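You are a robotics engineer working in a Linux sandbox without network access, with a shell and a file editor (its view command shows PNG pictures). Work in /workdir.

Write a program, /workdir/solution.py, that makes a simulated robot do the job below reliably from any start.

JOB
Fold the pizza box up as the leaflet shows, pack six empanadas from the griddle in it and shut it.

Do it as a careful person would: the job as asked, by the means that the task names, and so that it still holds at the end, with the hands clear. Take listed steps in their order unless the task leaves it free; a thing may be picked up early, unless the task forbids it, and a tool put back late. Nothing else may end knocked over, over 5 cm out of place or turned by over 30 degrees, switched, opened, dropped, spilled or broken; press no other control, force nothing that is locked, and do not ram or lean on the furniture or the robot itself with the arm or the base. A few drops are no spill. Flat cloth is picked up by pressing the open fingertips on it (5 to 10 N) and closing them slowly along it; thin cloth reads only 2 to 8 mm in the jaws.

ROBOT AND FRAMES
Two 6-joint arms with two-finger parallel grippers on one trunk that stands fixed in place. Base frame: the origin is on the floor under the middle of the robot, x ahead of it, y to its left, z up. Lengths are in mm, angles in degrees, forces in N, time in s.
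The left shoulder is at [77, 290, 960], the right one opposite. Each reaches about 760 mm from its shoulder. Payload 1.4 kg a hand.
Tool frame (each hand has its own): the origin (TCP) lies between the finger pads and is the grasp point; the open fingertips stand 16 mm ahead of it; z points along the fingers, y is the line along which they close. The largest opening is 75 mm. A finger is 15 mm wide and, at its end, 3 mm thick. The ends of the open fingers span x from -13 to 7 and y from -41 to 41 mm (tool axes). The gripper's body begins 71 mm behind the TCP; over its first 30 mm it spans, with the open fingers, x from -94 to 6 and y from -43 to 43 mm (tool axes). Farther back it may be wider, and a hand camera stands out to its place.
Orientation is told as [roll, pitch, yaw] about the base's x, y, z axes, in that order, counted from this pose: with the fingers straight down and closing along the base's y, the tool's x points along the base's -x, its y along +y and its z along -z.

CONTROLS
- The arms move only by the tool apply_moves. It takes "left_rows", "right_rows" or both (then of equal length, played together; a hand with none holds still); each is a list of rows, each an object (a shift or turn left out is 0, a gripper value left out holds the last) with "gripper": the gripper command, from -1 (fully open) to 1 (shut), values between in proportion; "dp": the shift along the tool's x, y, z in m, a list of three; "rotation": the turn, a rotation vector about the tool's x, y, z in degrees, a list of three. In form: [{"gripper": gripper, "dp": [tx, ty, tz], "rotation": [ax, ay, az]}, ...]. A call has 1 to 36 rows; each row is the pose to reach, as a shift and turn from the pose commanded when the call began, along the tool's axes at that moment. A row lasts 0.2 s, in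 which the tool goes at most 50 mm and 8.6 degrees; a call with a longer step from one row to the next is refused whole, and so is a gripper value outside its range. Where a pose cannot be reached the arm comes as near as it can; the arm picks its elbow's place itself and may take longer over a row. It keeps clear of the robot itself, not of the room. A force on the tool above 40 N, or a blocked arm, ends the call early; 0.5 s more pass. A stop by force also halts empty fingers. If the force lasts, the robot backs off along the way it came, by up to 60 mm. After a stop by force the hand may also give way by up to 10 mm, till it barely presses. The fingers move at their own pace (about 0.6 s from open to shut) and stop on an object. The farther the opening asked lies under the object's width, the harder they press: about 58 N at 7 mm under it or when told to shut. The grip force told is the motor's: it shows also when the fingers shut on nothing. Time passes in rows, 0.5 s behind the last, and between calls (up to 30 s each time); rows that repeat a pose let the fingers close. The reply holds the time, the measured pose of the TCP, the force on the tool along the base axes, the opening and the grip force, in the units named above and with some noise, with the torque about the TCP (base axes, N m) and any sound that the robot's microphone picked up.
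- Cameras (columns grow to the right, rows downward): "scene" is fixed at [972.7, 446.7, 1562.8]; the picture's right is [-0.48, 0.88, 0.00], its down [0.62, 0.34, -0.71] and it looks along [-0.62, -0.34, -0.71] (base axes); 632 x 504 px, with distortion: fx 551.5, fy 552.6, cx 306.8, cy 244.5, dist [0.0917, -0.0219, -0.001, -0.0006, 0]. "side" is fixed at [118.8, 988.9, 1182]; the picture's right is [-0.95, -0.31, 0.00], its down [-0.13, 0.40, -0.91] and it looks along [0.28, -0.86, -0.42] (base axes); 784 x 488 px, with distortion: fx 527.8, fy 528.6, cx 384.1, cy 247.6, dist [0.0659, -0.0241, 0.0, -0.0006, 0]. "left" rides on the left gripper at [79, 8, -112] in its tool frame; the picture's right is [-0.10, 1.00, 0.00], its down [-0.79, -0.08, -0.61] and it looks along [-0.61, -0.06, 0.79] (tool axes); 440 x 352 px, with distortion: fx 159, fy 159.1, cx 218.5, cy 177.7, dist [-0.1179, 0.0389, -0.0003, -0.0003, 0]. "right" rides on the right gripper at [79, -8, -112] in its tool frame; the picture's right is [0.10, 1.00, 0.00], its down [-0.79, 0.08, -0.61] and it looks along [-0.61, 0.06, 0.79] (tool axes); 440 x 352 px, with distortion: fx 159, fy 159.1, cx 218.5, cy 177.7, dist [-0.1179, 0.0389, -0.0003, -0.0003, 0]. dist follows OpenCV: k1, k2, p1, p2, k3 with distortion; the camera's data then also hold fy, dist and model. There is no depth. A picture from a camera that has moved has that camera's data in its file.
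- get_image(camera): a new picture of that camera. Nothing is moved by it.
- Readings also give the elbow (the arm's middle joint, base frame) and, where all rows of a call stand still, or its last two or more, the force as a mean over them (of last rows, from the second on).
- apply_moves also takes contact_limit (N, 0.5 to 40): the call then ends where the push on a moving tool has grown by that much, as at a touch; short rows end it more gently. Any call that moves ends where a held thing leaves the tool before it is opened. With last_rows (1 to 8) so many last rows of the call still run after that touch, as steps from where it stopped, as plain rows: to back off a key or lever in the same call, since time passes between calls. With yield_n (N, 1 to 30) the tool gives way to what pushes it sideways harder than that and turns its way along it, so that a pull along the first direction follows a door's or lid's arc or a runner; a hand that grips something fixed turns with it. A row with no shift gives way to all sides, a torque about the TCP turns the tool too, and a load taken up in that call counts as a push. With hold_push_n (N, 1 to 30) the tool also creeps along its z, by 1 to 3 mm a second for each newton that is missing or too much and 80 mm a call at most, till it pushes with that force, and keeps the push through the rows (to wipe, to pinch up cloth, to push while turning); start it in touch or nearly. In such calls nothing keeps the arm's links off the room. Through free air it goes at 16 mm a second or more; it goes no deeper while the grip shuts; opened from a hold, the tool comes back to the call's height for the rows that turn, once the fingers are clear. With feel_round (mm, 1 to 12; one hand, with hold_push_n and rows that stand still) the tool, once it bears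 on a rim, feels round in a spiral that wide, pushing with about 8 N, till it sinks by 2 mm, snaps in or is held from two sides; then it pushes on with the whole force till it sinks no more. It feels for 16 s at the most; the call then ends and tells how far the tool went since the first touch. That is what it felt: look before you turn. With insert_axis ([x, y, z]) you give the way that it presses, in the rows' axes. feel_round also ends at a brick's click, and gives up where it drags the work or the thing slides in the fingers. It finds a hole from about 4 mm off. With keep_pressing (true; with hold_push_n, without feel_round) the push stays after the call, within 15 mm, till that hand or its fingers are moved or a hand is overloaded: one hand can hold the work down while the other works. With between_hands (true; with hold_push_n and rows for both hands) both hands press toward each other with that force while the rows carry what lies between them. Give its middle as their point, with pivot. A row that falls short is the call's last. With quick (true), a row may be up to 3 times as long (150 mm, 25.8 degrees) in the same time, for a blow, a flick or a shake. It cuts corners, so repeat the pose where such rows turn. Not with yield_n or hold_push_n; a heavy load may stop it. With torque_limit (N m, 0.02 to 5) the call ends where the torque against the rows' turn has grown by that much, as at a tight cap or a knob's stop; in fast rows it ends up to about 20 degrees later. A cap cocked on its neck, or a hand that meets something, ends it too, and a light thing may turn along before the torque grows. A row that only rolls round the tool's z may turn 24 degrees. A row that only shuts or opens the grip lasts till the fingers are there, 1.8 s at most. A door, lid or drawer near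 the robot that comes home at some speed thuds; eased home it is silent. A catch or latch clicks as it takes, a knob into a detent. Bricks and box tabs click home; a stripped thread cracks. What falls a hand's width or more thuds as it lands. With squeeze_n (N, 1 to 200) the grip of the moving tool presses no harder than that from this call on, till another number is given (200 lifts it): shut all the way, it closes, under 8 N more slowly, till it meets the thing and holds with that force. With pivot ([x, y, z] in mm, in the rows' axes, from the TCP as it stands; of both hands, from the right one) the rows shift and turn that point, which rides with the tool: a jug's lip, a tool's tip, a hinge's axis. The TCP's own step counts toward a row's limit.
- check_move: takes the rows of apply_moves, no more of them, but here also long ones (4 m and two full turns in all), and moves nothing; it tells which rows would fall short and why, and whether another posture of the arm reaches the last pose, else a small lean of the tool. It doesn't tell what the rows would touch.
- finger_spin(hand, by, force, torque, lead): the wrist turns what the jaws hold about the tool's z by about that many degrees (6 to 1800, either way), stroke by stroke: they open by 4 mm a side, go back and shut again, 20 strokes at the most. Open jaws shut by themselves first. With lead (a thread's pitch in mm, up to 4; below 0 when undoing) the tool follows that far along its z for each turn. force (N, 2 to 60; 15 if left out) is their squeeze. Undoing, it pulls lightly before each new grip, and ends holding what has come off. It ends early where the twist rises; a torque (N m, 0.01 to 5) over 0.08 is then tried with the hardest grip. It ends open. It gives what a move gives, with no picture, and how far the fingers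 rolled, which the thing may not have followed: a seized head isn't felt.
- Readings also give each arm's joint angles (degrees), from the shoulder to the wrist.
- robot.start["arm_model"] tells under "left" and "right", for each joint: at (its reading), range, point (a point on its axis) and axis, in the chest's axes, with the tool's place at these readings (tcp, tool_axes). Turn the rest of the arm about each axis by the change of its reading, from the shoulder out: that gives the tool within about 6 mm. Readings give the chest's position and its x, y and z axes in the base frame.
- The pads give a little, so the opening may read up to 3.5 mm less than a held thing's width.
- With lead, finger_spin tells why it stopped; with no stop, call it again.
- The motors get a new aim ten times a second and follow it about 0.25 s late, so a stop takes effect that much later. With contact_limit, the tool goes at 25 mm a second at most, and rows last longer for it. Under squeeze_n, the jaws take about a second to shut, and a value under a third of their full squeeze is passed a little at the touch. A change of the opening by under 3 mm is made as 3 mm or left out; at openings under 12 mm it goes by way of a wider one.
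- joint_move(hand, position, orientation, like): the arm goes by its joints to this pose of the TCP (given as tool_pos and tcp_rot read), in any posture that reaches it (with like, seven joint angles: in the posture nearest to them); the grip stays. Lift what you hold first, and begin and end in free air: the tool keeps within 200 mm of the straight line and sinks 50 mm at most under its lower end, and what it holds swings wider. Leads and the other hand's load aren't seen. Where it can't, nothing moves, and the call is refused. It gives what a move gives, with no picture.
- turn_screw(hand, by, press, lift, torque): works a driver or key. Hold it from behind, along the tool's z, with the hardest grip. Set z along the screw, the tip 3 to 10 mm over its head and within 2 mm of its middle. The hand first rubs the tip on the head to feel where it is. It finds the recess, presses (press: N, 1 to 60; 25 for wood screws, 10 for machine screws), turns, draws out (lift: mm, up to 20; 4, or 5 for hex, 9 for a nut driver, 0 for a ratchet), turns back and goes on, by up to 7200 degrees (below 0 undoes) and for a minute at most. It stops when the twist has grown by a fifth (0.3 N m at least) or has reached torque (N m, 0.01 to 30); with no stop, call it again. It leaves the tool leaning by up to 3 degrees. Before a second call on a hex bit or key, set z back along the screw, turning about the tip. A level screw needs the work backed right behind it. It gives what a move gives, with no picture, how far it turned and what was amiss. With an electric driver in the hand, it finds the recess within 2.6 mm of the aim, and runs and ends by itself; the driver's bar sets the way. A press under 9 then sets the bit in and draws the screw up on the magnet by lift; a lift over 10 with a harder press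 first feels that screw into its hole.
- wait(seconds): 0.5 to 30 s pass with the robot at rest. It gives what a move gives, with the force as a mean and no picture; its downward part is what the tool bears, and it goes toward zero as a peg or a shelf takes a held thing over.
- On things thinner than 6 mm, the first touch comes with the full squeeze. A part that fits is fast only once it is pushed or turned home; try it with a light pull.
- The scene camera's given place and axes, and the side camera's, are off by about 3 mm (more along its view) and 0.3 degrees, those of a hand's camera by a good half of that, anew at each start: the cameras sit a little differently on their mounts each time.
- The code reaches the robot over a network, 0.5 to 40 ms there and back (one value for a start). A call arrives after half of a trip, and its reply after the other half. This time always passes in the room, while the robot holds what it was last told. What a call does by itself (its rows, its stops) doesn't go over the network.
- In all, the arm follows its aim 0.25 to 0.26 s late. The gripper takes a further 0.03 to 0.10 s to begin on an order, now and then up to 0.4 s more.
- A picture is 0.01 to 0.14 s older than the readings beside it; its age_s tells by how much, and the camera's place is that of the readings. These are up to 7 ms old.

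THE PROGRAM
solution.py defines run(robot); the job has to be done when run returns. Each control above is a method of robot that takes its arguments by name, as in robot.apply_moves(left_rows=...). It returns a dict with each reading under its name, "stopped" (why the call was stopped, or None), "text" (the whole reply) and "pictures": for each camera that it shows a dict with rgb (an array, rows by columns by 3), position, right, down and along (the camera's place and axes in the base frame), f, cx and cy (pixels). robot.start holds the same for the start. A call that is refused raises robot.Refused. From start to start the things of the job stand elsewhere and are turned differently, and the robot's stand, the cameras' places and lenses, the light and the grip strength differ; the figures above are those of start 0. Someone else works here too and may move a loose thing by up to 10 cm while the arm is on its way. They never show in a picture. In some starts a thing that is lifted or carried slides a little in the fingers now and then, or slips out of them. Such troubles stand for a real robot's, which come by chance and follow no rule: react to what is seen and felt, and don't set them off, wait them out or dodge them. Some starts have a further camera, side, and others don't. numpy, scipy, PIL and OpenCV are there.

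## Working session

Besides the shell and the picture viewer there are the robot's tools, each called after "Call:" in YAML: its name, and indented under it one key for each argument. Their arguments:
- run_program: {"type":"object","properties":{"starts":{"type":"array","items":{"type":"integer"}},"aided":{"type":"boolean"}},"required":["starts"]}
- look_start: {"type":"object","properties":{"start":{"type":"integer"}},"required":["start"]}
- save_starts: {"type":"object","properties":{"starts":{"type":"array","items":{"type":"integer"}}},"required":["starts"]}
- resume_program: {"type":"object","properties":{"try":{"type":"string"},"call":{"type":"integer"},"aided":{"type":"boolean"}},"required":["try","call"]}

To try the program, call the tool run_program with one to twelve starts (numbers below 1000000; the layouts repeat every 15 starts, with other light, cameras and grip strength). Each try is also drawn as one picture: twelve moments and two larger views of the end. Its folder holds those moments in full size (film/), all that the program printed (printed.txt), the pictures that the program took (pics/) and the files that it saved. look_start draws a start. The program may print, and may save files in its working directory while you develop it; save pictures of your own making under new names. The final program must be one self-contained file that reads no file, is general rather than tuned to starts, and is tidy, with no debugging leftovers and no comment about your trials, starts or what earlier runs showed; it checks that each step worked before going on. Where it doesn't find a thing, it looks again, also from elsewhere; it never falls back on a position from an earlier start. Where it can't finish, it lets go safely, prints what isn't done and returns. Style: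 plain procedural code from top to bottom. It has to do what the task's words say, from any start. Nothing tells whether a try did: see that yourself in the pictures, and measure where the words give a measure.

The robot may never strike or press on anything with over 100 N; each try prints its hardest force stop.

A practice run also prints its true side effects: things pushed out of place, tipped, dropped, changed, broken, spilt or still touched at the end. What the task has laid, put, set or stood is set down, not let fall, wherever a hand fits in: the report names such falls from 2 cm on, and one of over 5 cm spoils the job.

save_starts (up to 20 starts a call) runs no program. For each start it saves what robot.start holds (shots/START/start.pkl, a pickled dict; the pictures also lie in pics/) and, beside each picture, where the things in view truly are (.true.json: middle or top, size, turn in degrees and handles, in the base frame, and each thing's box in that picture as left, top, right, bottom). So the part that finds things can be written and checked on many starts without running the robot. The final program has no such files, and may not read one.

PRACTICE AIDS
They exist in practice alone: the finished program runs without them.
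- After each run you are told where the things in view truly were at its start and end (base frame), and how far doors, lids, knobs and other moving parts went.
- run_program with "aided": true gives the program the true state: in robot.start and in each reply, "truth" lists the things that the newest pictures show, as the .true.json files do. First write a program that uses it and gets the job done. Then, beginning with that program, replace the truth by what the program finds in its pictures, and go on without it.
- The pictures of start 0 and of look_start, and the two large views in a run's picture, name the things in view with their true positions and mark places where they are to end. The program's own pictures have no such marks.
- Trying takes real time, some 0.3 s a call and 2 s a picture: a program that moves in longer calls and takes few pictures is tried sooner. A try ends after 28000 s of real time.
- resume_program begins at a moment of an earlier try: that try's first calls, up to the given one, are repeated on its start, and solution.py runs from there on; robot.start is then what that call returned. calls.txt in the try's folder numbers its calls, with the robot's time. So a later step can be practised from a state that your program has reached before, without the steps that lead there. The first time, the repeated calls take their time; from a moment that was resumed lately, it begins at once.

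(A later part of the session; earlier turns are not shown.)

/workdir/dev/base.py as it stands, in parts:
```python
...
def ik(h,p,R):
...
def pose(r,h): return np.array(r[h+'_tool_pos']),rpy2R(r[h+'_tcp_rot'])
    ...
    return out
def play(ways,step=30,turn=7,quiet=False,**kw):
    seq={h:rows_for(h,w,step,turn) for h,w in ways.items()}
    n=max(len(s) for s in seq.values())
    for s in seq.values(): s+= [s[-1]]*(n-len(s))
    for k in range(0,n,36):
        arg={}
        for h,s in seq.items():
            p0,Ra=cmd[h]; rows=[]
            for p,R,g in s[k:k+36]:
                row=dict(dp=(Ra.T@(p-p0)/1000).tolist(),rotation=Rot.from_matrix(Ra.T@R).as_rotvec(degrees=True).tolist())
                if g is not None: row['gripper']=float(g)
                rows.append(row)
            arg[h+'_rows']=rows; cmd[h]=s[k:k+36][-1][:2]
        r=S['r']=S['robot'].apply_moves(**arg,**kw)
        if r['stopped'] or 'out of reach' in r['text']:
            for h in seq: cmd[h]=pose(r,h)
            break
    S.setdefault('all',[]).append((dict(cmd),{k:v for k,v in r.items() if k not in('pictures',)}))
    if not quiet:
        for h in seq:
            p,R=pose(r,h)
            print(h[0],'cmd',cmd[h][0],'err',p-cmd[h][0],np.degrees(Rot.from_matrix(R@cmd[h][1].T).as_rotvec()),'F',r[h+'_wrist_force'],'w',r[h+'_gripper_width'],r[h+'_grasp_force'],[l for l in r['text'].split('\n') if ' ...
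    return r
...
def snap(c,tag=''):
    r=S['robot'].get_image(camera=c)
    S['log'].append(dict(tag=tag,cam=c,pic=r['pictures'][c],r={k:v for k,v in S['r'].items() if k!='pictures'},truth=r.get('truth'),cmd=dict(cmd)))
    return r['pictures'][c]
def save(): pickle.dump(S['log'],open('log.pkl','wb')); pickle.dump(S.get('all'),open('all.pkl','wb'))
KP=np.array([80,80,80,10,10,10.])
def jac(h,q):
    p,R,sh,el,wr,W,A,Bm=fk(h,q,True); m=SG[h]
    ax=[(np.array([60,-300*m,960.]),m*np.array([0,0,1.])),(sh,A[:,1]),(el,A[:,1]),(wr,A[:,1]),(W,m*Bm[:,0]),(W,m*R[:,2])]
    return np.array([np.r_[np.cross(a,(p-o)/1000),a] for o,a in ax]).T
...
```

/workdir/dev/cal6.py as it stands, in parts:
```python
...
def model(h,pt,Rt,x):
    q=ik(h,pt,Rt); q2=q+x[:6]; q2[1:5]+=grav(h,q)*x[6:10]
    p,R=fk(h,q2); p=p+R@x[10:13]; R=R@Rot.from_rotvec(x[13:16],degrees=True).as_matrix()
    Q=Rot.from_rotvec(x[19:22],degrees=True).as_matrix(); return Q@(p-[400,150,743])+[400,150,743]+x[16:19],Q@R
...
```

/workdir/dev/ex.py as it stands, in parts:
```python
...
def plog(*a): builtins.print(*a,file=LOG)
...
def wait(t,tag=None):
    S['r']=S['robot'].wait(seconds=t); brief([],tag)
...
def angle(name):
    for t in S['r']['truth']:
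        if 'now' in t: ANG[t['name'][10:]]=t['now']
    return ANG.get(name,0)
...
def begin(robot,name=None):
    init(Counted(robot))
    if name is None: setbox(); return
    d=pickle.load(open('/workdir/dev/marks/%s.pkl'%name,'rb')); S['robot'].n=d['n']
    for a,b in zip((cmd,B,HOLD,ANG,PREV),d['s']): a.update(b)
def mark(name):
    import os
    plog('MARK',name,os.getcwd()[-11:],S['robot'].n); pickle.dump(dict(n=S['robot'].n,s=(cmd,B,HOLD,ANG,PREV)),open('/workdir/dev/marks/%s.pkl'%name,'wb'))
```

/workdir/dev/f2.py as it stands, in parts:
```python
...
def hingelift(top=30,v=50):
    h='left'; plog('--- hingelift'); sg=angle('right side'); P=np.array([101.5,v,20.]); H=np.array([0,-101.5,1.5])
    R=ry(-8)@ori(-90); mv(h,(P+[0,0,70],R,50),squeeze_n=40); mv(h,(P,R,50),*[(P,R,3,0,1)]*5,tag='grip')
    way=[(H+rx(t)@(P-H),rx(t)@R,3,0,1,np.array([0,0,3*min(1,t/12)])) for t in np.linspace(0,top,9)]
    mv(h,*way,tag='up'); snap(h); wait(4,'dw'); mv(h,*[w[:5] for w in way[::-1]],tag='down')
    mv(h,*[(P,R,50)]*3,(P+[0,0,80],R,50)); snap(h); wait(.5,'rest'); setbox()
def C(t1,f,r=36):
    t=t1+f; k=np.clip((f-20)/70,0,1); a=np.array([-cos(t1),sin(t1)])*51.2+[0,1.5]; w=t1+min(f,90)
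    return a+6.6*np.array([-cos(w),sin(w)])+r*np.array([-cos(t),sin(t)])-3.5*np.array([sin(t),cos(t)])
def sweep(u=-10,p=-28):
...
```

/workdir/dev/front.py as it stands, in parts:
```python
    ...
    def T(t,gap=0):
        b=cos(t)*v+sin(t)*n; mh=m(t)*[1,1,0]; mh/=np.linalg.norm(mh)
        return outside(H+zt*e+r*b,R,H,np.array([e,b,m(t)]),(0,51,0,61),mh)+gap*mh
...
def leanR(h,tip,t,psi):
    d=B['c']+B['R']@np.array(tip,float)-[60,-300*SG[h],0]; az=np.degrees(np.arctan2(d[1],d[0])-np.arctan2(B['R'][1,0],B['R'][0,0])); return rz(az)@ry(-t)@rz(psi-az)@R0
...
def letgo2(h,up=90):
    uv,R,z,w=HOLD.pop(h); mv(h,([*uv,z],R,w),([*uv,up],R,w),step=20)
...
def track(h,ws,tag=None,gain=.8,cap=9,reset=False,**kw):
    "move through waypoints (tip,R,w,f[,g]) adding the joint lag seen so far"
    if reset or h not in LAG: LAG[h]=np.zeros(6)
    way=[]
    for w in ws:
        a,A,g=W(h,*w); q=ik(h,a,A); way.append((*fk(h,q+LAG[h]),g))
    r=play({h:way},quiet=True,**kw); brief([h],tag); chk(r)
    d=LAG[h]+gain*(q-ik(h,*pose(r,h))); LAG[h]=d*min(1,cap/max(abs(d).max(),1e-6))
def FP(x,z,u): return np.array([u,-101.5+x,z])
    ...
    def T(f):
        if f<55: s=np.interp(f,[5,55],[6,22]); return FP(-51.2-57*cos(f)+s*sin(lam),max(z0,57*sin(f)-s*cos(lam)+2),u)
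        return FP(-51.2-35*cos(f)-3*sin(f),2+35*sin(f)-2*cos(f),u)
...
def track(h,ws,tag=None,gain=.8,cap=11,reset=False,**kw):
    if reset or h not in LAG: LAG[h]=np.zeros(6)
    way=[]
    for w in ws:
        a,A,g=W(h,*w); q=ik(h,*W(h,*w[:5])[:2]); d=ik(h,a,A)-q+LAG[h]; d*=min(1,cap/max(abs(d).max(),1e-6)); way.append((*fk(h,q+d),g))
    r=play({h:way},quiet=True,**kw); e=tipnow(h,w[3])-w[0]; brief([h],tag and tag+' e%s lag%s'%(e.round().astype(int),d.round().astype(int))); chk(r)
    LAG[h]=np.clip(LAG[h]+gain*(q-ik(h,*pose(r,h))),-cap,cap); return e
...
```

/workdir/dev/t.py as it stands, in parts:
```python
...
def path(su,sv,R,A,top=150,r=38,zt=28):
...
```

```bash
cd /workdir; ./lg 80
```

```text
/workdir/runs/053_start6/
held: l [-1 20  4][-1 95  2] F[ -2   3 -20] w75/0.1 box=394,208,741/7/0
===== left front ear 75.5
in: r [-150 -137   30] F[ 0  3 -2] w0/41.4 
half: r [ -77 -117   37] F[2 2 0] w0/41.2 LFE=58 LS=87
top: r [-87 -70  34] F[ 0  3 -1] w0/41.4 LFE=152 LS=73
rest: LFE=86
MARK fe3 /053_start6 126
held: r [ -37 -152    4] F[  4   4 -21] w0/42.1 box=394,208,742/7/0
--- hingelift
grip: l [97 62 22][100  62  22] F[-4  0 -2] w4/34.8 box=392,210,742/7/0 WT=1 FW=-1 RS=92
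up: l [ 98  35 102][102  35 103] F[-5  0 -3] w4/38.7 box=394,199,799/8/25 WT=15 FW=10 IW=1 RS=90 RFE=80 BW=-3
dw: RS=91
down: l [96 62 22][100  62  23] F[-11   3  -2] w3/33.9 box=392,210,742/8/0 WT=2 FW=-1 RS=92 BW=0
rest: box=392,211,742/8/0 FW=0 RS=81 RFE=79
held: l [-2 22  5][-1 97  2] F[  3  -1 -20] w75/0.1 box=392,211,741/8/0 WT=1
MARK hl /053_start6 142
--- sweep
in: r [ -11 -210    4] F[ 5  6 -5] w0/41.1 
45: r [  -7 -157   79] F[0 1 3] w0/41.9 box=394,213,741/9/0
58/10 e[ 0 12 12] lag[ 1 -1 -1 -2 -2  1]: r [ -10 -136   95] F[0 1 2] w0/41.4 
72/10 e[0 6 8] lag[ 1  0  0 -1 -1  0]: r [ -10 -120  100] F[1 2 0] w0/42.0 box=394,214,741/9/0
88/12 e[-4  2 -2] lag[1 0 0 1 0 0]: r [ -14 -108   83][-14 -98  93] F[3 3 0] w15/0.0 
92/30 e[-11  -4 -17] lag[1 1 0 2 0 0]: r [ -22 -106   53][-21 -84  74] F[3 3 0] w30/0.0 
92/50 e[ -9 -13 -21] lag[0 1 0 3 1 0]: r [ -21 -114   35][-19 -82  61] F[ 4  5 -2] w42/0.1 
91/70 e[ -8 -18 -22] lag[ 0  1  0  3  2 -1]: r [ -20 -120   22][-18 -80  48] F[ 9  8 -2] w48/0.0 
90/90 e[ -3 -19 -19] lag[ 0  1  0  3  2 -1]: r [ -15 -121   16][-13 -78  37] F[ 4  5 -1] w48/0.0 
MARK roll /053_start6 161
phi105 e[ -8  -6 -15] lag[0 1 0 2 0 0]: r [ -19 -110   17][-18 -69  33] F[ 4  3 -1] w44/0.1 
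phi120 e[-7  2 -7] lag[ 0  1  0  0 -1  0]: r [ -16 -102   20][-17 -64  33] F[ 4  5 -1] w40/0.2 
phi135 e[-1 13  3] lag[ 1  1 -1 -2 -2  0]: r [-11 -89  27][-11 -56  36] F[ 3  4 -1] w34/0.0 
phi150 e[ 5 23 11] lag[ 1  0 -1 -3 -2  1]: r [ -5 -80  33][ -5 -52  38] F[2 3 0] w28/0.1 
phi165 e[10 23 19] lag[ 0 -1 -1 -3 -1  1]: r [  0 -80  39][  0 -61  41] F[ 8 10  0] w20/0.0 
shut: r [-16 -95  16] F[-2 -3 -1] w0/44.8 
open: r [ -12 -122   15][-12 -82  15] F[-1 -1  2] w40/0.1 
rest: 
```

```bash
cd /workdir
cat >> dev/f2.py <<'E'
def hold2(h,uv,t,psi,F=20,w=0):
    R=leanR(h,[*uv,3],t,psi); z=3+6*abs(R[2,0])+(w/2+1)*abs(R[2,1]); HOLD[h]=(uv,R,z,w)
    mv(h,([*uv,90],R,w),squeeze_n=200); mv(h,([*uv,z+12],R,w),([*uv,z-1],R,w),([*uv,z-2],R,w),([*uv,z-2],R,w,0,None,F*Z/3),([*uv,z-2],R,w,0,None,F*Z),step=15,tag='held')
E
cat > solution.py <<'E'
import sys; sys.path.insert(0,'/workdir/dev')
from f2 import *
def run(robot):
    begin(robot,'fe3'); h='left'
    try:
        mv(h,([100,50,120],ori(-90),30))
        hold2('right',(-25,-127),36,50,F=22,w=0)
        hingelift(30,60); letgo2('right'); mv(h,([10,55,110],ori(0),75))
        hold2(h,(10,55),12,0,w=75); mark('hl')
        if angle('front wall')>5: sweep()
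    except Far: pass
    save()
E
./dry
```

```text
dry end: held: l [10 18  6][10 92  2] F[0 0 0] w75/0.0 
```

Call:
resume_program:
  try: "053_start6"
  call: 126
  aided: true

```text
start 6: the program ran to its end; ended at 299 s after 54 calls; force stops 0; side effects: wj box is still touched; wj box inner is still touched; picture: runs/054_start6/film.png
truly, at the start (base frame, mm): pizza box middle [408.0, 156.0, 741.0], turned 8.0 degrees; empanada middle [358.0, -203.0, 757.0], turned -6.0 degrees; pizza box inside top [408.0, 158.0, 743.0], turned 8.0 degrees; empanada middle [460.0, -205.0, 757.0], turned 5.0 degrees; empanada middle [359.0, -125.0, 757.0], turned 3.0 degrees; empanada middle [563.0, -207.0, 757.0], turned -3.0 degrees; empanada middle [462.0, -127.0, 757.0], turned -4.0 degrees; empanada middle [565.0, -129.0, 757.0], turned 4.0 degrees; pizza box left side middle [283.0, 138.0, 741.0], turned to 0.0 degrees (shut 90.0, open 0.0); pizza box left front ear middle [301.0, 12.0, 741.0], turned to -0.0 degrees (shut 90.0, open 0.0); pizza box front wall middle [427.0, 30.0, 741.0], turned to -0.0 degrees (shut 90.0, open 0.0); pizza box wall top middle [431.0, 2.0, 741.0], turned to -0.0 degrees (shut 90.0, open 0.0); pizza box inner wall middle [435.0, -27.0, 741.0], turned to 0.0 degrees (shut 90.0, open 0.0); pizza box left back ear middle [265.0, 263.0, 741.0], turned to 0.0 degrees (shut 90.0, open 0.0); pizza box back wall middle [390.0, 282.0, 741.0], turned to -0.0 degrees (shut 90.0, open 0.0); griddle middle [461.0, -168.0, 745.0], turned -91.0 degrees
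truly, at the end (base frame, mm): pizza box middle [396.0, 213.0, 741.0], turned 8.0 degrees; empanada middle [358.0, -203.0, 757.0], turned -6.0 degrees; pizza box inside top [395.0, 215.0, 743.0], turned 8.0 degrees; empanada middle [460.0, -205.0, 757.0], turned 5.0 degrees; empanada middle [359.0, -125.0, 757.0], turned 3.0 degrees; empanada middle [563.0, -207.0, 757.0], turned -3.0 degrees; empanada middle [462.0, -127.0, 757.0], turned -4.0 degrees; empanada middle [565.0, -129.0, 757.0], turned 4.0 degrees; pizza box inner wall middle [408.0, 124.0, 819.0], turned to 2.8 degrees (shut 90.0, open 0.0); pizza box wall top middle [410.0, 109.0, 795.0], turned to 37.9 degrees (shut 90.0, open 0.0); pizza box back wall middle [378.0, 339.0, 742.0], turned to 0.1 degrees (shut 90.0, open 0.0); pizza box front wall middle [410.0, 109.0, 767.0], turned to 83.7 degrees (shut 90.0, open 0.0); pizza box left front ear middle [330.0, 104.0, 774.0], turned to 88.5 degrees (shut 90.0, open 0.0); pizza box right back ear middle [462.0, 329.0, 774.0], turned to 73.8 degrees (shut 90.0, open 0.0); pizza box left back ear middle [300.0, 305.0, 774.0], turned to 78.6 degrees (shut 90.0, open 0.0); pizza box right side middle [503.0, 228.0, 766.0], turned to 74.0 degrees (shut 90.0, open 0.0)
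truly, parts that move: pizza box left side turns from 90 (shut) to 0 (open) degrees: 0 at the start, 0 to 87.4 on the way, 72.6 at the end; pizza box left front ear turns from 90 (shut) to 0 (open) degrees: -0 at the start, -0.9 to 152.2 on the way, 88.5 at the end; pizza box front wall turns from 90 (shut) to 0 (open) degrees: -0 at the start, -0 to 101.2 on the way, 83.7 at the end; pizza box wall top turns from 90 (shut) to 0 (open) degrees: -0 at the start, -0 to 60.1 on the way, 37.9 at the end; pizza box inner wall turns from 90 (shut) to 0 (open) degrees: 0 at the start, 0 to 12.5 on the way, 2.8 at the end; pizza box left back ear turns from 90 (shut) to 0 (open) degrees: 0 at the start, 0 to 78.6 on the way, 78.6 at the end; pizza box back wall turns from 90 (shut) to 0 (open) degrees: -0 at the start, -3 to 0.4 on the way, 0.1 at the end; pizza box right side turns from 90 (shut) to 0 (open) degrees: 78.2 at the start, 71.7 to 92 on the way, 74 at the end
```

```bash
cd /workdir; ./lg 80
```

```text
/workdir/runs/054_start6/
held: r [ -28 -128    3] F[  1   0 -16] w0/41.7 box=394,209,742/7/0
--- hingelift
grip: l [98 59 22][102  59  22] F[ 0  0 -1] w4/35.6 RS=92
up: l [96 34 99][100  33 100] F[ 4 -6  1] w4/38.8 GAP35 box=392,198,791/7/28 FW=28 RS=88 RFE=81 BW=-3
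dw: GAP34 box=393,198,791/7/28 RS=89 RFE=83
down: l [99 61 22][102  61  22] F[-10   2  -2] w4/33.3 box=394,209,742/7/0 FW=0 RS=92 RFE=82 BW=0
rest: RS=81 RFE=79
held: l [ 9 20  5][ 9 94  3] F[  1   1 -20] w75/0.1 box=394,209,741/7/0 FW=5
MARK hl /054_start6 142
--- sweep
in: r [ -11 -206    4] F[ 5  4 -3] w0/41.9 
45: r [  -4 -168   71] F[0 3 3] w0/41.4 box=395,211,742/8/0 IW=8 WT=9 FW=37
58/10 e[5 1 4] lag[ 1 -1 -1 -2 -2  1]: r [  -5 -147   87] F[2 5 4] w0/41.4 IW=7 WT=8 FW=54 RS=80
72/10 e[3 3 4] lag[ 1  0 -1 -1 -2  1]: r [  -7 -123   96] F[-3  1  1] w0/41.2 FW=71 RS=79
88/12 e[-4  4  3] lag[ 1  0  0  0 -1  0]: r [ -14 -106   87][-14 -95  98] F[3 4 0] w15/0.0 box=395,211,741/8/0 IW=6 WT=7 FW=89 LFE=90 RS=78
92/30 e[-5 -5 -5] lag[ 1  1  0  2 -1  0]: r [ -15 -106   65][-15 -85  86] F[ 4  7 -3] w30/0.1 box=395,212,741/8/0 IW=9 WT=11 FW=95 LFE=107
92/50 e[-5 -4 -3] lag[1 2 0 3 0 0]: r [ -16 -104   51][-15 -73  79] F[ 7 10 -6] w42/0.4 WT=24 IW=12 FW=98 LFE=123 RS=77
91/70 e[-5 -2 -2] lag[ 1  2  0  4  1 -1]: r [ -15 -103   40][-15 -64  68] F[ 6  8 -8] w48/0.6 WT=47 FW=99 LFE=127 RS=75
90/90 e[-5 -3  8] lag[ 0  3  1  5  3 -1]: r [ -15 -104   40][-15 -62  65] F[ 11  12 -13] w48/1.5 WT=50 FW=100 LFE=132 RS=73
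MARK roll /054_start6 161
phi105 e[-5  2 15] lag[ 1  4  1  3  3 -1]: r [ -15 -101   45][-15 -61  63] F[ 10  13 -18] w44/0.0 WT=52 FW=101 LFE=134 RS=72
phi120 e[-5  6 22] lag[1 5 1 1 2 0]: r [-14 -97  49][-15 -60  62] F[ 15  18 -23] w40/0.1 WT=54 LFE=136
phi135 e[-5 11 27] lag[ 1  6  1 -2  2  0]: r [-14 -92  51][-15 -59  59] F[ 13  15 -28] w34/0.1 WT=55 LFE=138 RS=73
phi150 e[-2 15 28] lag[ 1  7  1 -6  1  1]: r [-12 -87  51][-12 -61  55] F[ 20  21 -29] w27/0.0 box=395,213,741/8/0 WT=56 LFE=140
phi165 e[-1 23 31] lag[ 0  8  1 -8  1  1]: r [-11 -80  52][-11 -61  53] F[ 24  24 -29] w19/0.0 GAP35 box=396,213,741/8/0 WT=58 LFE=142
shut: r [-10 -61  62] F[ -1  -6 -13] w0/40.2 GAP31 WT=59 FW=100 LFE=143 RS=74
open: r [ -8 -99  59][ -9 -59  62] F[  0  -4 -12] w40/0.1 WT=60 IW=11 FW=101 LFE=146 RS=75
rest: IW=3 WT=38 FW=84 LFE=88 RS=74
```

```bash
cd /workdir
cat >> dev/f2.py <<'E'
def hingelift(top=30,v=50,D=20):
    h='left'; plog('--- hingelift'); P=np.array([101.5,v,20.]); H=np.array([0,-101.5,1.5])
    R=ry(-8)@ori(-90); mv(h,(P+[0,0,70],R,50),squeeze_n=200); mv(h,(P,R,50),*[(P,R,3,0,1)]*5,tag='grip')
    way=[(H+rx(t)@(P-H),rx(t)@R,3,0,1,np.array([0,0,3*min(1,t/12)])) for t in np.linspace(0,top,9)]
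    mv(h,*way,tag='up'); snap(h); wait(4,'dw'); mv(h,*[w[:5] for w in way[:2:-1]],tag='down'); letgo2('right')
    mv(h,*[w[:5] for w in way[2::-1]],(P,R,3,0,1,D*Z),tag='pressed')
def nudge(f,top=100):
    h,O,o=f.h,f.O,f.o; r=36; T=lambda t: f.P(r*cos(t)+1.5*sin(t),1.5+r*sin(t)-1.5*cos(t))
    mv(h,(f.P(30,80),O(0),0)); mv(h,(f.P(30,35),O(0),0),(T(top)+3*f.d,O(0),0,0,None,-2*f.d),step=10,tag='nudged'); mv(h,(f.P(30,35),O(0),0),(f.P(30,90),O(0),0),step=10); wait(.5,'rest')
def sweep(u=-10,p=-28):
    h='right'; plog('--- sweep'); O=lambda l: ori(0,l,p); t0=angle('front wall'); zt=1.7+6*sin(-p)*cos(45)
    def E(t,s=18): return FP(-108*cos(t)+s*sin(45)-5,max(zt,108*sin(t)-s*cos(45)),u)
    mv(h,(FP(-128,70,u),O(45),0),squeeze_n=60); mv(h,(FP(-128,zt+2,u),O(45),0),(E(t0),O(45),0),step=12,tag='in')
    N=lambda t: np.array([0,sin(t),cos(t)])
    mv(h,*[(E(t),O(45),0,0,None,N(t)*3*min(1,(t-t0)/12)) for t in np.linspace(t0,45,6)],step=8,tag='45'); snap(h)
    def way(t1,f,l,w,F,F2=None): return (FP(*C(t1,f),u),O(l),w,1,None,F*N(t1+f),F2)
    for i,a in enumerate(((58,10,45,0,3),(72,10,45,0,3),(88,12,45,15,3.5),(90,30,45,30,5),(90,50,42,42,5.5),(90,70,36,48,5.5),(90,90,30,48,5.5))):
        track(h,[way(*a)],'%d/%d'%a[:2],step=8,reset=i==0,gain=.5); snap(h); a[1]>20 and (snap('side'),wait(.5,''))
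    mark('roll')
    for f,l,D,Fv in((105,24,7,1),(120,18,8,2),(135,12,8,3),(150,6,7,4),(165,0,5,4)):
        U=C(90,f,32); w=(U[0]+2)/cos(l)
        e=track(h,[(FP(*U,u),O(l),w,1,None,D*Z,[0,Fv,0])],tag='phi%d'%f,step=4,turn=3,gain=.5); snap(h)
        if e[2]>20: raise Far()
    snap('side')
    mv(h,*[(FP(8,24,u),O(0),10,1,1,3*Z,[0,1,0])]*5,tag='shut'); snap(h); snap('side')
    mv(h,*[(FP(20,20,u),O(0),40,1)]*3,tag='open'); mv(h,(FP(20,100,u),O(0),40,1)); snap(h); snap('side'); wait(.5,'rest')
E
cat > solution.py <<'E'
import sys; sys.path.insert(0,'/workdir/dev')
from f2 import *
def run(robot):
    begin(robot,'fe3'); h='left'
    try:
        mv(h,([0,80,120],ori(45),0))
        hold2('right',(-10,-127),36,50,F=22,w=0)
        nudge(FL['LS']); mv(h,([0,80,120],ori(0),0),([100,50,120],ori(-90),30))
        hingelift(30,60); mark('hl')
        sweep()
    except Far: pass
    save()
E
./dry
```

```text
gap 24 shelf 55 [array([290., 260., 794.]), array([393.,  81., 761.])]
gap 18 shelf 116 [array([495., 243., 857.]), array([393.,  81., 761.])]
gap 18 shelf 116 [array([489., 272., 808.]), array([393.,  81., 761.])]
gap 23 shelf 86 [array([487., 281., 775.]), array([386., 118., 779.])]
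dry end: rest: GAP36 
```

Call:
resume_program:
  try: "053_start6"
  call: 126
  aided: true

```text
start 6: the program ran to its end; ended at 261 s after 10 calls; force stops 1, the hardest at 40 N; side effects: wj box front is still touched; wj box right side is still touched; picture: runs/055_start6/film.png
truly, at the start (base frame, mm): pizza box middle [408.0, 156.0, 741.0], turned 8.0 degrees; empanada middle [358.0, -203.0, 757.0], turned -6.0 degrees; pizza box inside top [408.0, 158.0, 743.0], turned 8.0 degrees; empanada middle [460.0, -205.0, 757.0], turned 5.0 degrees; empanada middle [359.0, -125.0, 757.0], turned 3.0 degrees; empanada middle [563.0, -207.0, 757.0], turned -3.0 degrees; empanada middle [462.0, -127.0, 757.0], turned -4.0 degrees; empanada middle [565.0, -129.0, 757.0], turned 4.0 degrees; pizza box left side middle [283.0, 138.0, 741.0], turned to 0.0 degrees (shut 90.0, open 0.0); pizza box left front ear middle [301.0, 12.0, 741.0], turned to -0.0 degrees (shut 90.0, open 0.0); pizza box front wall middle [427.0, 30.0, 741.0], turned to -0.0 degrees (shut 90.0, open 0.0); pizza box wall top middle [431.0, 2.0, 741.0], turned to -0.0 degrees (shut 90.0, open 0.0); pizza box inner wall middle [435.0, -27.0, 741.0], turned to 0.0 degrees (shut 90.0, open 0.0); pizza box left back ear middle [265.0, 263.0, 741.0], turned to 0.0 degrees (shut 90.0, open 0.0); pizza box back wall middle [390.0, 282.0, 741.0], turned to -0.0 degrees (shut 90.0, open 0.0); griddle middle [461.0, -168.0, 745.0], turned -91.0 degrees
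truly, at the end (base frame, mm): pizza box middle [390.0, 210.0, 743.0], turned 7.0 degrees; empanada middle [358.0, -203.0, 757.0], turned -6.0 degrees; pizza box inside top [389.0, 212.0, 744.0], turned 7.0 degrees; empanada middle [460.0, -205.0, 757.0], turned 5.0 degrees; empanada middle [359.0, -125.0, 757.0], turned 3.0 degrees; empanada middle [563.0, -207.0, 757.0], turned -3.0 degrees; empanada middle [462.0, -127.0, 757.0], turned -4.0 degrees; empanada middle [565.0, -129.0, 757.0], turned 4.0 degrees; pizza box front wall middle [404.0, 83.0, 743.0], turned to -0.3 degrees (shut 90.0, open 0.0); pizza box wall top middle [407.0, 55.0, 743.0], turned to 0.8 degrees (shut 90.0, open 0.0); pizza box right back ear middle [450.0, 324.0, 768.0], turned to 73.8 degrees (shut 90.0, open 0.0); pizza box inner wall middle [411.0, 27.0, 743.0], turned to 0.0 degrees (shut 90.0, open 0.0); pizza box right side middle [489.0, 221.0, 769.0], turned to 92.1 degrees (shut 90.0, open 0.0); pizza box left front ear middle [325.0, 102.0, 771.0], turned to 86.4 degrees (shut 90.0, open 0.0); pizza box right front ear middle [472.0, 115.0, 768.0], turned to 79.1 degrees (shut 90.0, open 0.0); pizza box back wall middle [375.0, 336.0, 742.0], turned to 0.1 degrees (shut 90.0, open 0.0)
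truly, parts that move: pizza box left side turns from 90 (shut) to 0 (open) degrees: 0 at the start, 0 to 92 on the way, 82.1 at the end; pizza box left front ear turns from 90 (shut) to 0 (open) degrees: -0 at the start, -0 to 86.5 on the way, 86.4 at the end; pizza box front wall turns from 90 (shut) to 0 (open) degrees: -0 at the start, -0.3 to -0 on the way, -0.3 at the end; pizza box wall top turns from 90 (shut) to 0 (open) degrees: -0 at the start, -0 to 0.8 on the way, 0.8 at the end; pizza box inner wall turns from 90 (shut) to 0 (open) degrees: 0 at the start, 0 to 0 on the way, 0 at the end; pizza box left back ear turns from 90 (shut) to 0 (open) degrees: 0 at the start, 0 to 78.6 on the way, 78.6 at the end; pizza box back wall turns from 90 (shut) to 0 (open) degrees: -0 at the start, -0 to 0.1 on the way, 0.1 at the end; pizza box right back ear turns from 90 (shut) to 0 (open) degrees: 73.8 at the start, 73.8 to 73.8 on the way, 73.8 at the end
```

```bash
cd /workdir; ./lg 80
```

```text
/workdir/runs/055_start6/
held: r [ -12 -129    3] F[  1   1 -16] w0/41.3 box=394,209,742/7/0
nudged: l [-104   61   38] F[ 5 -2 -2] w0/44.8 GAP26 box=395,209,742/6/0 LS=92
rest: LS=82
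--- hingelift
grip: l [94 60 25][98 60 25] F[0 0 0] w3/57.5 box=390,210,743/7/1 WT=1 RS=92 stopped in row 4 (right hand): the force on the tool passed its limit at 40 N (the readings are from after the st
```

```bash
cd /workdir; python3 - <<'E'
s=open('dev/f2.py').read()
s=s.replace("R=ry(-8)@ori(-90); mv(h,(P+[0,0,70],R,50),squeeze_n=200); mv(h,(P,R,50),*[(P,R,3,0,1)]*5,tag='grip')\n    way=[(H+rx(t)@(P-H),rx(t)@R,","R=ry(-1)@ori(-90); mv(h,(P+[0,0,70],R,50),squeeze_n=25); mv(h,(P,R,50),*[(P,R,3,0,1)]*5,tag='grip')\n    way=[(H+rx(t)@(P-H),ry(-t/6)@rx(t*.8)@R,")
s=s.replace("(P,R,3,0,1,D*Z),tag='pressed')","(P,R,3,0,1,D*Z),tag='pressed',squeeze_n=200)")
open('dev/f2.py','w').write(s)
E
sed -i 's/F=22,w=0/F=16,w=0/' solution.py; ./dry
```

```text
gap 24 shelf 55 [array([290., 260., 794.]), array([393.,  81., 761.])]
dry end: rest: GAP39 
```

Call:
resume_program:
  try: "053_start6"
  call: 126
  aided: true

```text
start 6: the program ran to its end; ended at 312 s after 61 calls; force stops 0; side effects: wj box right side is still touched; picture: runs/056_start6/film.png
truly, at the start (base frame, mm): pizza box middle [408.0, 156.0, 741.0], turned 8.0 degrees; empanada middle [358.0, -203.0, 757.0], turned -6.0 degrees; pizza box inside top [408.0, 158.0, 743.0], turned 8.0 degrees; empanada middle [460.0, -205.0, 757.0], turned 5.0 degrees; empanada middle [359.0, -125.0, 757.0], turned 3.0 degrees; empanada middle [563.0, -207.0, 757.0], turned -3.0 degrees; empanada middle [462.0, -127.0, 757.0], turned -4.0 degrees; empanada middle [565.0, -129.0, 757.0], turned 4.0 degrees; pizza box left side middle [283.0, 138.0, 741.0], turned to 0.0 degrees (shut 90.0, open 0.0); pizza box left front ear middle [301.0, 12.0, 741.0], turned to -0.0 degrees (shut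 90.0, open 0.0); pizza box front wall middle [427.0, 30.0, 741.0], turned to -0.0 degrees (shut 90.0, open 0.0); pizza box wall top middle [431.0, 2.0, 741.0], turned to -0.0 degrees (shut 90.0, open 0.0); pizza box inner wall middle [435.0, -27.0, 741.0], turned to 0.0 degrees (shut 90.0, open 0.0); pizza box left back ear middle [265.0, 263.0, 741.0], turned to 0.0 degrees (shut 90.0, open 0.0); pizza box back wall middle [390.0, 282.0, 741.0], turned to -0.0 degrees (shut 90.0, open 0.0); griddle middle [461.0, -168.0, 745.0], turned -91.0 degrees
truly, at the end (base frame, mm): pizza box middle [393.0, 208.0, 741.0], turned 6.0 degrees; empanada middle [358.0, -203.0, 757.0], turned -6.0 degrees; pizza box inside top [392.0, 209.0, 743.0], turned 6.0 degrees; empanada middle [460.0, -205.0, 757.0], turned 5.0 degrees; empanada middle [359.0, -125.0, 757.0], turned 3.0 degrees; empanada middle [563.0, -207.0, 757.0], turned -3.0 degrees; empanada middle [462.0, -127.0, 757.0], turned -4.0 degrees; empanada middle [565.0, -129.0, 757.0], turned 4.0 degrees; pizza box inner wall middle [403.0, 98.0, 801.0], turned to 39.8 degrees (shut 90.0, open 0.0); pizza box right back ear middle [456.0, 320.0, 767.0], turned to 73.8 degrees (shut 90.0, open 0.0); pizza box right side middle [493.0, 218.0, 767.0], turned to 90.6 degrees (shut 90.0, open 0.0); pizza box wall top middle [406.0, 76.0, 785.0], turned to 56.4 degrees (shut 90.0, open 0.0); pizza box front wall middle [404.0, 91.0, 762.0], turned to 51.7 degrees (shut 90.0, open 0.0); pizza box left front ear middle [327.0, 101.0, 771.0], turned to 86.5 degrees (shut 90.0, open 0.0); pizza box right front ear middle [474.0, 116.0, 767.0], turned to 87.8 degrees (shut 90.0, open 0.0); pizza box back wall middle [380.0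, 334.0, 741.0], turned to 0.0 degrees (shut 90.0, open 0.0)
truly, parts that move: pizza box left side turns from 90 (shut) to 0 (open) degrees: 0 at the start, 0 to 92 on the way, 90.3 at the end; pizza box left front ear turns from 90 (shut) to 0 (open) degrees: -0 at the start, -0 to 97.7 on the way, 86.5 at the end; pizza box front wall turns from 90 (shut) to 0 (open) degrees: -0 at the start, -0 to 90.6 on the way, 51.7 at the end; pizza box wall top turns from 90 (shut) to 0 (open) degrees: -0 at the start, -0 to 98 on the way, 56.4 at the end; pizza box inner wall turns from 90 (shut) to 0 (open) degrees: 0 at the start, 0 to 80.7 on the way, 39.8 at the end; pizza box left back ear turns from 90 (shut) to 0 (open) degrees: 0 at the start, 0 to 78.6 on the way, 78.6 at the end; pizza box back wall turns from 90 (shut) to 0 (open) degrees: -0 at the start, -2.9 to -0 on the way, 0 at the end; pizza box right back ear turns from 90 (shut) to 0 (open) degrees: 73.8 at the start, 73.8 to 73.8 on the way, 73.8 at the end
```

```bash
cd /workdir; ./lg 80
```

```text
/workdir/runs/056_start6/
held: r [ -13 -128    3] F[  0   0 -16] w0/41.7 box=394,209,741/7/0
nudged: l [-104   61   38] F[ 6 -1 -2] w0/44.9 GAP26 box=395,209,742/6/0 LS=92
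rest: LS=82
--- hingelift
grip: l [101  60  20] F[ 6 -2  0] w2/25.3 RS=91
up: l [95 41 92][98 41 93] F[ 15 -13   7] w4/24.9 GAP31 box=391,201,788/8/25 FW=23 WT=2 RS=89 RFE=81 BW=-3
dw: GAP30 RFE=82
down: l [98 56 47] F[-3  0  1] w2/22.5 box=393,208,759/7/10 FW=10 WT=1 RS=91 RFE=81
pressed: l [98 57 19] F[  6  -1 -20] w2/58.0 box=394,206,741/6/0 FW=8 RFE=79 BW=0
MARK hl /056_start6 142
--- sweep
in: r [  -9 -205    5] F[ 1  3 -3] w0/41.6 
45: r [  -9 -172   64] F[4 5 3] w0/41.6 box=393,207,742/6/0 IW=9 WT=10 RS=90 FW=35 RFE=86
58/10 e[1 3 2] lag[ 1 -1 -1 -2 -2  1]: r [  -9 -145   85] F[0 3 4] w0/41.5 box=393,207,741/6/0 IW=7 WT=8 FW=58 RFE=88
72/10 e[0 1 0] lag[ 1  0 -1 -1 -2  1]: r [ -10 -126   92] F[-1  2  2] w0/41.4 IW=6 WT=7 FW=72 RFE=89
88/12 e[-3  2  6] lag[ 1  0  0  0 -1  1]: r [ -12 -108   90][-13 -97 101] F[ 4  6 -1] w15/0.0 FW=90 LFE=90 RFE=90
90/30 e[-3 -2  0] lag[ 1  1  0  1 -1  0]: r [ -13 -107   71][-13 -85  92] F[ 4  7 -5] w30/0.0 IW=13 WT=17 FW=91 LFE=92
: 
90/50 e[-3 -2  1] lag[1 2 0 3 0 0]: r [ -13 -104   55][-13 -73  83] F[ 6  9 -7] w42/0.2 WT=37 LFE=94 RFE=91
: RFE=92
90/70 e[-1 -3  2] lag[ 1  3  1  4  1 -1]: r [ -11 -105   45][-11 -65  73] F[  4   7 -10] w48/2.7 WT=54 LFE=98
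: 
90/90 e[ 0 -5 -9] lag[ 0  3  1  4  2 -1]: r [ -11 -106   24][-10 -64  47] F[ 2  3 -7] w48/0.9 WT=92 FW=90 LFE=95 RFE=90 LS=90
: WT=95 IW=12 LFE=94
MARK roll /056_start6 168
phi105 e[ 0 -3 -6] lag[ 0  3  1  4  1 -1]: r [ -11 -107   24][-10 -66  42] F[ 9 10 -7] w44/1.2 WT=98 IW=15 RS=91 LFE=92
phi120 e[-2  0 -8] lag[1 3 1 4 0 0]: r [ -12 -104   20][-12 -66  31] F[ 2  3 -6] w40/0.7 IW=33 WT=97 LFE=91
phi135 e[-3  1 -6] lag[ 1  3  1  2 -2  0]: r [ -13 -103   19][-13 -69  26] F[ 5  8 -5] w34/2.1 GAP38 IW=42 WT=98
phi150 e[-2  0 -4] lag[ 1  2  0 -1 -3  0]: r [ -12 -101   20][-12 -75  23] F[ 7 12 -4] w26/3.2 GAP31 IW=56 LFE=90
phi165 e[-1  4  0] lag[ 1  1 -1 -2 -3  1]: r [ -12 -101   22][-11 -79  22] F[-1  4 -3] w22/15.7 GAP24 IW=62 WT=97
shut: r [ -11 -102   22][-11 -84  22] F[-6 -5 -3] w18/47.7 GAP26 box=393,208,741/6/0 IW=81 FW=89 WT=84
open: r [  -8 -113   23][ -8 -73  24] F[-7 -9 -1] w40/0.2 GAP26 IW=64 FW=88 LFE=89
rest: GAP38 IW=40 WT=56 FW=52 LFE=86 RFE=88
```

```bash
cd /workdir
cat >> dev/f2.py <<'E'
def lock(u=-10,p=-28):
    h='right'; O=lambda l: ori(0,l,p); way=[]
    for f,l,D,Fv,r in((105,24,7,1,32),(120,18,7,2,35),(135,12,7,3,39),(150,5,6,4,43)):
        U=C(90,f,r); w=(U[0]+2)/cos(l); way.append((FP(*U,u),O(l),w,1,None,D*Z,[0,Fv,0]))
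    mv(h,*way,step=4,turn=3,tag='150')
    mv(h,(FP(28,6,u),O(0),31,1,None,6*Z,[0,2,0]),step=4,tag='low')
    mv(h,*[(FP(8,6,u),O(0),10,1,1,2*Z,[0,1,0])]*6,tag='shut',squeeze_n=200); snap(h); snap('side')
    mv(h,*[(FP(20,10,u),O(0),34,1)]*3,tag='open'); mv(h,(FP(20,100,u),O(0),34,1)); snap(h); snap('side'); wait(.5,'rest')
E
cat > solution.py <<'E'
import sys; sys.path.insert(0,'/workdir/dev')
from f2 import *
def run(robot):
    begin(robot,'roll'); h='left'
    try:
        lock(); mark('locked')
    except Far: pass
    save()
E
./dry
```

```text
dry end: rest: 
```

Call:
resume_program:
  try: "056_start6"
  call: 168
  aided: true

```text
start 6: the program ran to its end; ended at 309 s after 10 calls; force stops 0; side effects: wj box right side is still touched; picture: runs/057_start6/film.png
truly, at the start (base frame, mm): pizza box middle [408.0, 156.0, 741.0], turned 8.0 degrees; empanada middle [358.0, -203.0, 757.0], turned -6.0 degrees; pizza box inside top [408.0, 158.0, 743.0], turned 8.0 degrees; empanada middle [460.0, -205.0, 757.0], turned 5.0 degrees; empanada middle [359.0, -125.0, 757.0], turned 3.0 degrees; empanada middle [563.0, -207.0, 757.0], turned -3.0 degrees; empanada middle [462.0, -127.0, 757.0], turned -4.0 degrees; empanada middle [565.0, -129.0, 757.0], turned 4.0 degrees; pizza box left side middle [283.0, 138.0, 741.0], turned to 0.0 degrees (shut 90.0, open 0.0); pizza box left front ear middle [301.0, 12.0, 741.0], turned to -0.0 degrees (shut 90.0, open 0.0); pizza box front wall middle [427.0, 30.0, 741.0], turned to -0.0 degrees (shut 90.0, open 0.0); pizza box wall top middle [431.0, 2.0, 741.0], turned to -0.0 degrees (shut 90.0, open 0.0); pizza box inner wall middle [435.0, -27.0, 741.0], turned to 0.0 degrees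 (shut 90.0, open 0.0); pizza box left back ear middle [265.0, 263.0, 741.0], turned to 0.0 degrees (shut 90.0, open 0.0); pizza box back wall middle [390.0, 282.0, 741.0], turned to -0.0 degrees (shut 90.0, open 0.0); griddle middle [461.0, -168.0, 745.0], turned -91.0 degrees
truly, at the end (base frame, mm): pizza box middle [393.0, 211.0, 742.0], turned 6.0 degrees; empanada middle [358.0, -203.0, 757.0], turned -6.0 degrees; pizza box inside top [393.0, 213.0, 743.0], turned 6.0 degrees; empanada middle [460.0, -205.0, 757.0], turned 5.0 degrees; empanada middle [359.0, -125.0, 757.0], turned 3.0 degrees; empanada middle [563.0, -207.0, 757.0], turned -3.0 degrees; empanada middle [462.0, -127.0, 757.0], turned -4.0 degrees; empanada middle [565.0, -129.0, 757.0], turned 4.0 degrees; pizza box inner wall middle [404.0, 99.0, 805.0], turned to 30.6 degrees (shut 90.0, open 0.0); pizza box right back ear middle [457.0, 324.0, 767.0], turned to 73.8 degrees (shut 90.0, open 0.0); pizza box right side middle [494.0, 221.0, 767.0], turned to 90.6 degrees (shut 90.0, open 0.0); pizza box wall top middle [406.0, 80.0, 785.0], turned to 56.2 degrees (shut 90.0, open 0.0); pizza box front wall middle [405.0, 94.0, 762.0], turned to 51.6 degrees (shut 90.0, open 0.0); pizza box left front ear middle [327.0, 104.0, 771.0], turned to 86.5 degrees (shut 90.0, open 0.0); pizza box right front ear middle [475.0, 119.0, 767.0], turned to 87.8 degrees (shut 90.0, open 0.0); pizza box back wall middle [381.0, 338.0, 742.0], turned to 0.0 degrees (shut 90.0, open 0.0)
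truly, parts that move: pizza box left side turns from 90 (shut) to 0 (open) degrees: 0 at the start, 0 to 92 on the way, 82.1 at the end; pizza box left front ear turns from 90 (shut) to 0 (open) degrees: -0 at the start, -0 to 97.7 on the way, 86.5 at the end; pizza box front wall turns from 90 (shut) to 0 (open) degrees: -0 at the start, -0 to 90.6 on the way, 51.6 at the end; pizza box wall top turns from 90 (shut) to 0 (open) degrees: -0 at the start, -0 to 98 on the way, 56.2 at the end; pizza box inner wall turns from 90 (shut) to 0 (open) degrees: 0 at the start, 0 to 60.9 on the way, 30.6 at the end; pizza box left back ear turns from 90 (shut) to 0 (open) degrees: 0 at the start, 0 to 78.6 on the way, 78.6 at the end; pizza box back wall turns from 90 (shut) to 0 (open) degrees: -0 at the start, -2.9 to -0 on the way, 0 at the end; pizza box right back ear turns from 90 (shut) to 0 (open) degrees: 73.8 at the start, 73.8 to 73.8 on the way, 73.8 at the end
```

```bash
cd /workdir; ./lg 80 300
```

```text
/workdir/runs/057_start6/
150: r [  -9 -104   29][ -8 -65  46] F[0 0 0] w42/4.3 box=393,208,742/6/0 WT=98 IW=13 RS=91 LFE=92 stopped in row 4 (right hand): the held thing left the tool; the commanded pose is now the measured one
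low: r [  -9 -102   32][ -8 -74  42] F[0 0 0] w30/5.2 box=393,209,742/5/0 IW=31 LFE=91 stopped in row 3 (right hand): the held thing left the tool; the commanded pose is now the measured one
shut: r [ -5 -95  34][ -5 -79  35] F[  7  11 -10] w16/56.0 GAP35 box=396,216,742/6/0 FW=89 IW=61 LFE=90
open: r [  -3 -101   31][ -3 -68  33] F[ 6  8 -5] w34/0.5 GAP32 box=396,214,742/6/0 WT=92 IW=47 FW=88
rest: GAP36 box=393,211,742/6/0 IW=31 WT=56 FW=52 LFE=86 RFE=88
MARK locked /057_start6 178
```

```bash
cd /workdir; cat > dev/t.py <<'E'
import sys; sys.path.insert(0,'/workdir/dev')
from base import *
np.set_printoptions(precision=2,suppress=True,linewidth=200)
for h in('left','right'):
    X=[];Y=[];Q=[]
    for run in('052','053','054','056'):
        for c,r in pickle.load(open(f'/workdir/runs/{run}_start6/all.pkl','rb')):
            q=ik(h,*pose(r,h)); d=ik(h,*c[h])-q
            t=jac(h,q).T@np.r_[r[h+'_wrist_force'],r[h+'_torque']]
            X.append(d);Y.append(np.degrees(t/KP));Q.append(q)
    X,Y,Q=map(np.array,(X,Y,Q)); print(h,len(X))
    for j in range(6):
        a=np.polyfit(Y[:,j],X[:,j],1); print(j,a,'sd x',X[:,j].std().round(2),'res',(X[:,j]-np.polyval(a,Y[:,j])).std().round(2),np.percentile(abs(X[:,j]-np.polyval(a,Y[:,j])),[50,90]))
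print(r['text']); print(r.keys())
E
python3 dev/t.py
```

```text
left 162
0 [-0.64  0.12] sd x 0.33 res 0.21 [0.13 0.35]
1 [-0.97  0.04] sd x 2.46 res 0.58 [0.27 0.98]
2 [-0.66  0.36] sd x 1.21 res 0.61 [0.41 0.95]
3 [-0.06 -0.86] sd x 1.32 res 1.29 [0.97 1.6 ]
4 [-0.87  0.08] sd x 1.89 res 0.72 [0.43 1.23]
5 [-0.23  0.01] sd x 0.43 res 0.38 [0.18 0.53]
right 162
0 [-0.74  0.06] sd x 0.4 res 0.25 [0.16 0.42]
1 [-1.01  0.34] sd x 3.3 res 0.51 [0.28 0.82]
2 [-0.92  0.09] sd x 1.85 res 0.63 [0.43 0.91]
3 [-0.51  1.87] sd x 3.8 res 2.46 [1.66 3.73]
4 [-0.55 -0.08] sd x 1.0 res 0.58 [0.29 0.95]
5 [-0.36  0.02] sd x 0.39 res 0.31 [0.17 0.5 ]
clock: 310.9
left_tool_pos: [486.1, 278.6, 775.0]
left_tcp_rot: [-2.2, 0.8, -83.5]
left_wrist_force: [0.0, 0.3, 19.3]
left_torque: [-0.18, -0.07, -0.16]
left_gripper_width: 2.2
left_grasp_force: 58.6
left_joint angles: [8.7, 49.8, 0.0, 81.3, 51.2, 90.2, -74.8]
left_elbow: [278.9, 266.9, 1130.2]
right_tool_pos: [387.9, 108.1, 847.2]
right_tcp_rot: [1.2, -26.9, 7.9]
right_wrist_force: [-1.1, -0.5, -2.2]
right_torque: [0.11, 0.01, 0.0]
right_gripper_width: 39.8
right_grasp_force: 0.2
right_joint angles: [53.8, 49.7, 0.0, 64.5, 45.4, 108.1, 42.3]
right_elbow: [191.2, -121.0, 1131.0]
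right joints allow a turn about the tool's z of: [70.0, -40.0]
chest position: [-0.4, -0.1, 960.1]
chest axes: [[1.0, 0.0, 0.0004], [0.0, 1.0, 0.0002], [-0.0004, -0.0002, 1.0]]
dict_keys(['stopped', 'text', 'clock', 'left_tool_pos', 'left_tcp_rot', 'left_wrist_force', 'left_torque', 'left_gripper_width', 'left_grasp_force', 'left_joint angles', 'left_elbow', 'right_tool_pos', 'right_tcp_rot', 'right_wrist_force', 'right_torque', 'right_gripper_width', 'right_grasp_force', 'right_joint angles', 'right_elbow', "right joints allow a turn about the tool's z of", 'chest position', 'chest axes', 'truth'])
```

```bash
cd /workdir; cat > dev/t.py <<'E'
import sys,glob; sys.path.insert(0,'/workdir/dev')
from base import *
for f in sorted(glob.glob('/workdir/runs/*/all.pkl')):
    A=pickle.load(open(f,'rb')) or []
    for i,(c,r) in enumerate(A):
        if r['stopped'] and 'left the tool' in r['stopped']:
            h='left' if '(left' in r['stopped'] else 'right'; p=A[i-1][1] if i else r
            print(f[14:17],i,h[0],r['stopped'][:18],'before',p[h+'_gripper_width'],p[h+'_grasp_force'],'after',r[h+'_gripper_width'],r[h+'_grasp_force'])
E
python3 dev/t.py; grep -h -B1 "left the tool" runs/0[2-4]*/log.txt | cut -c1-130 | head -30; tail -12 runs/057_start6/calls.txt | cut -c1-200
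```

```text
023 31 l stopped in row 8 ( before 2.6 18.5 after 0.0 45.0
024 6 l stopped in row 6 ( before 69.5 9.3 after 52.8 0.1
039 29 l stopped in row 6 ( before 53.5 0.1 after 15.2 5.4
048 21 r stopped in row 2 ( before 33.0 2.7 after 25.5 1.6
057 0 r stopped in row 4 ( before 42.2 4.3 after 42.2 4.3
057 1 r stopped in row 3 ( before 42.2 4.3 after 30.4 5.2
50: l [60 61 36] F[-7  0 -2] w3/18.5 RBE=-1 RS=135 RFE=-1
STOPPED stopped in row 8 (left hand): the held thing left the tool; the commanded pose is now the measured one
: l [72 63 44] F[0 0 0] w0/45.0 RS=124 stopped in row 8 (left hand): the held thing left the tool; the commanded pose is now the m
--
: l [82 51  1][152  52  -2] F[  2   0 -25] w70/9.3 box=393,161,741/8/0
STOPPED stopped in row 6 (left hand): the held thing left the tool; the commanded pose is now the measured one
th56: l [87 51  5][128  51  39] F[0 0 0] w53/0.1 box=391,161,742/8/0 RS=23 stopped in row 6 (left hand): the held thing left the t
--
in: l [-147   59   10][-94  59  10] F[-2  1 -2] w54/0.1 
th59: l [-122   58   20][-107   58   20] F[0 0 0] w15/5.4 box=405,155,741/7/0 LS=61 stopped in row 6 (left hand): the held thing l
--
phi125: r [ -15 -148   20][ -13 -115   24] F[ 3  8 -9] w33/2.7 IW=105
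phi140: r [ -12 -155   23][ -12 -129   22] F[0 0 0] w26/1.6 box=403,222,742/4/0 IW=84 WT=14 stopped in row 2 (right hand): the hel
167 298.5 s get_image
168 299.6 s wait
169 301.4 s apply_moves
170 303.0 s apply_moves
171 305.1 s apply_moves
172 305.2 s get_image
173 305.2 s get_image
174 306.4 s apply_moves
175 307.5 s apply_moves
176 307.6 s get_image
177 307.6 s get_image
178 308.7 s wait
```

```bash
cd /workdir
python3 - <<'E'
s=open('dev/base.py').read()
s=s.replace("def play(ways,step=30,turn=7,quiet=False,**kw):","def play(ways,step=30,turn=7,quiet=False,per=36,**kw):").replace("range(0,n,36)","range(0,n,per)").replace("k:k+36","k:k+per")
open('dev/base.py','w').write(s)
s=open('dev/f2.py').read()
s=s.replace("mv(h,*way,step=4,turn=3,tag='150')","mv(h,*way,step=6,turn=3,tag='150',per=1)").replace("step=4,tag='low')","step=6,tag='low',per=1)").replace("mv(h,*[(FP(8,6,u),O(0),10,1,1,2*Z,[0,1,0])]*6,tag='shut',squeeze_n=200)","mv(h,*[(FP(8,6,u),O(0),10,1,1,2*Z,[0,1,0])]*2,tag='shut',squeeze_n=200,per=1)")
open('dev/f2.py','w').write(s)
E
```

```text
(no output)
```

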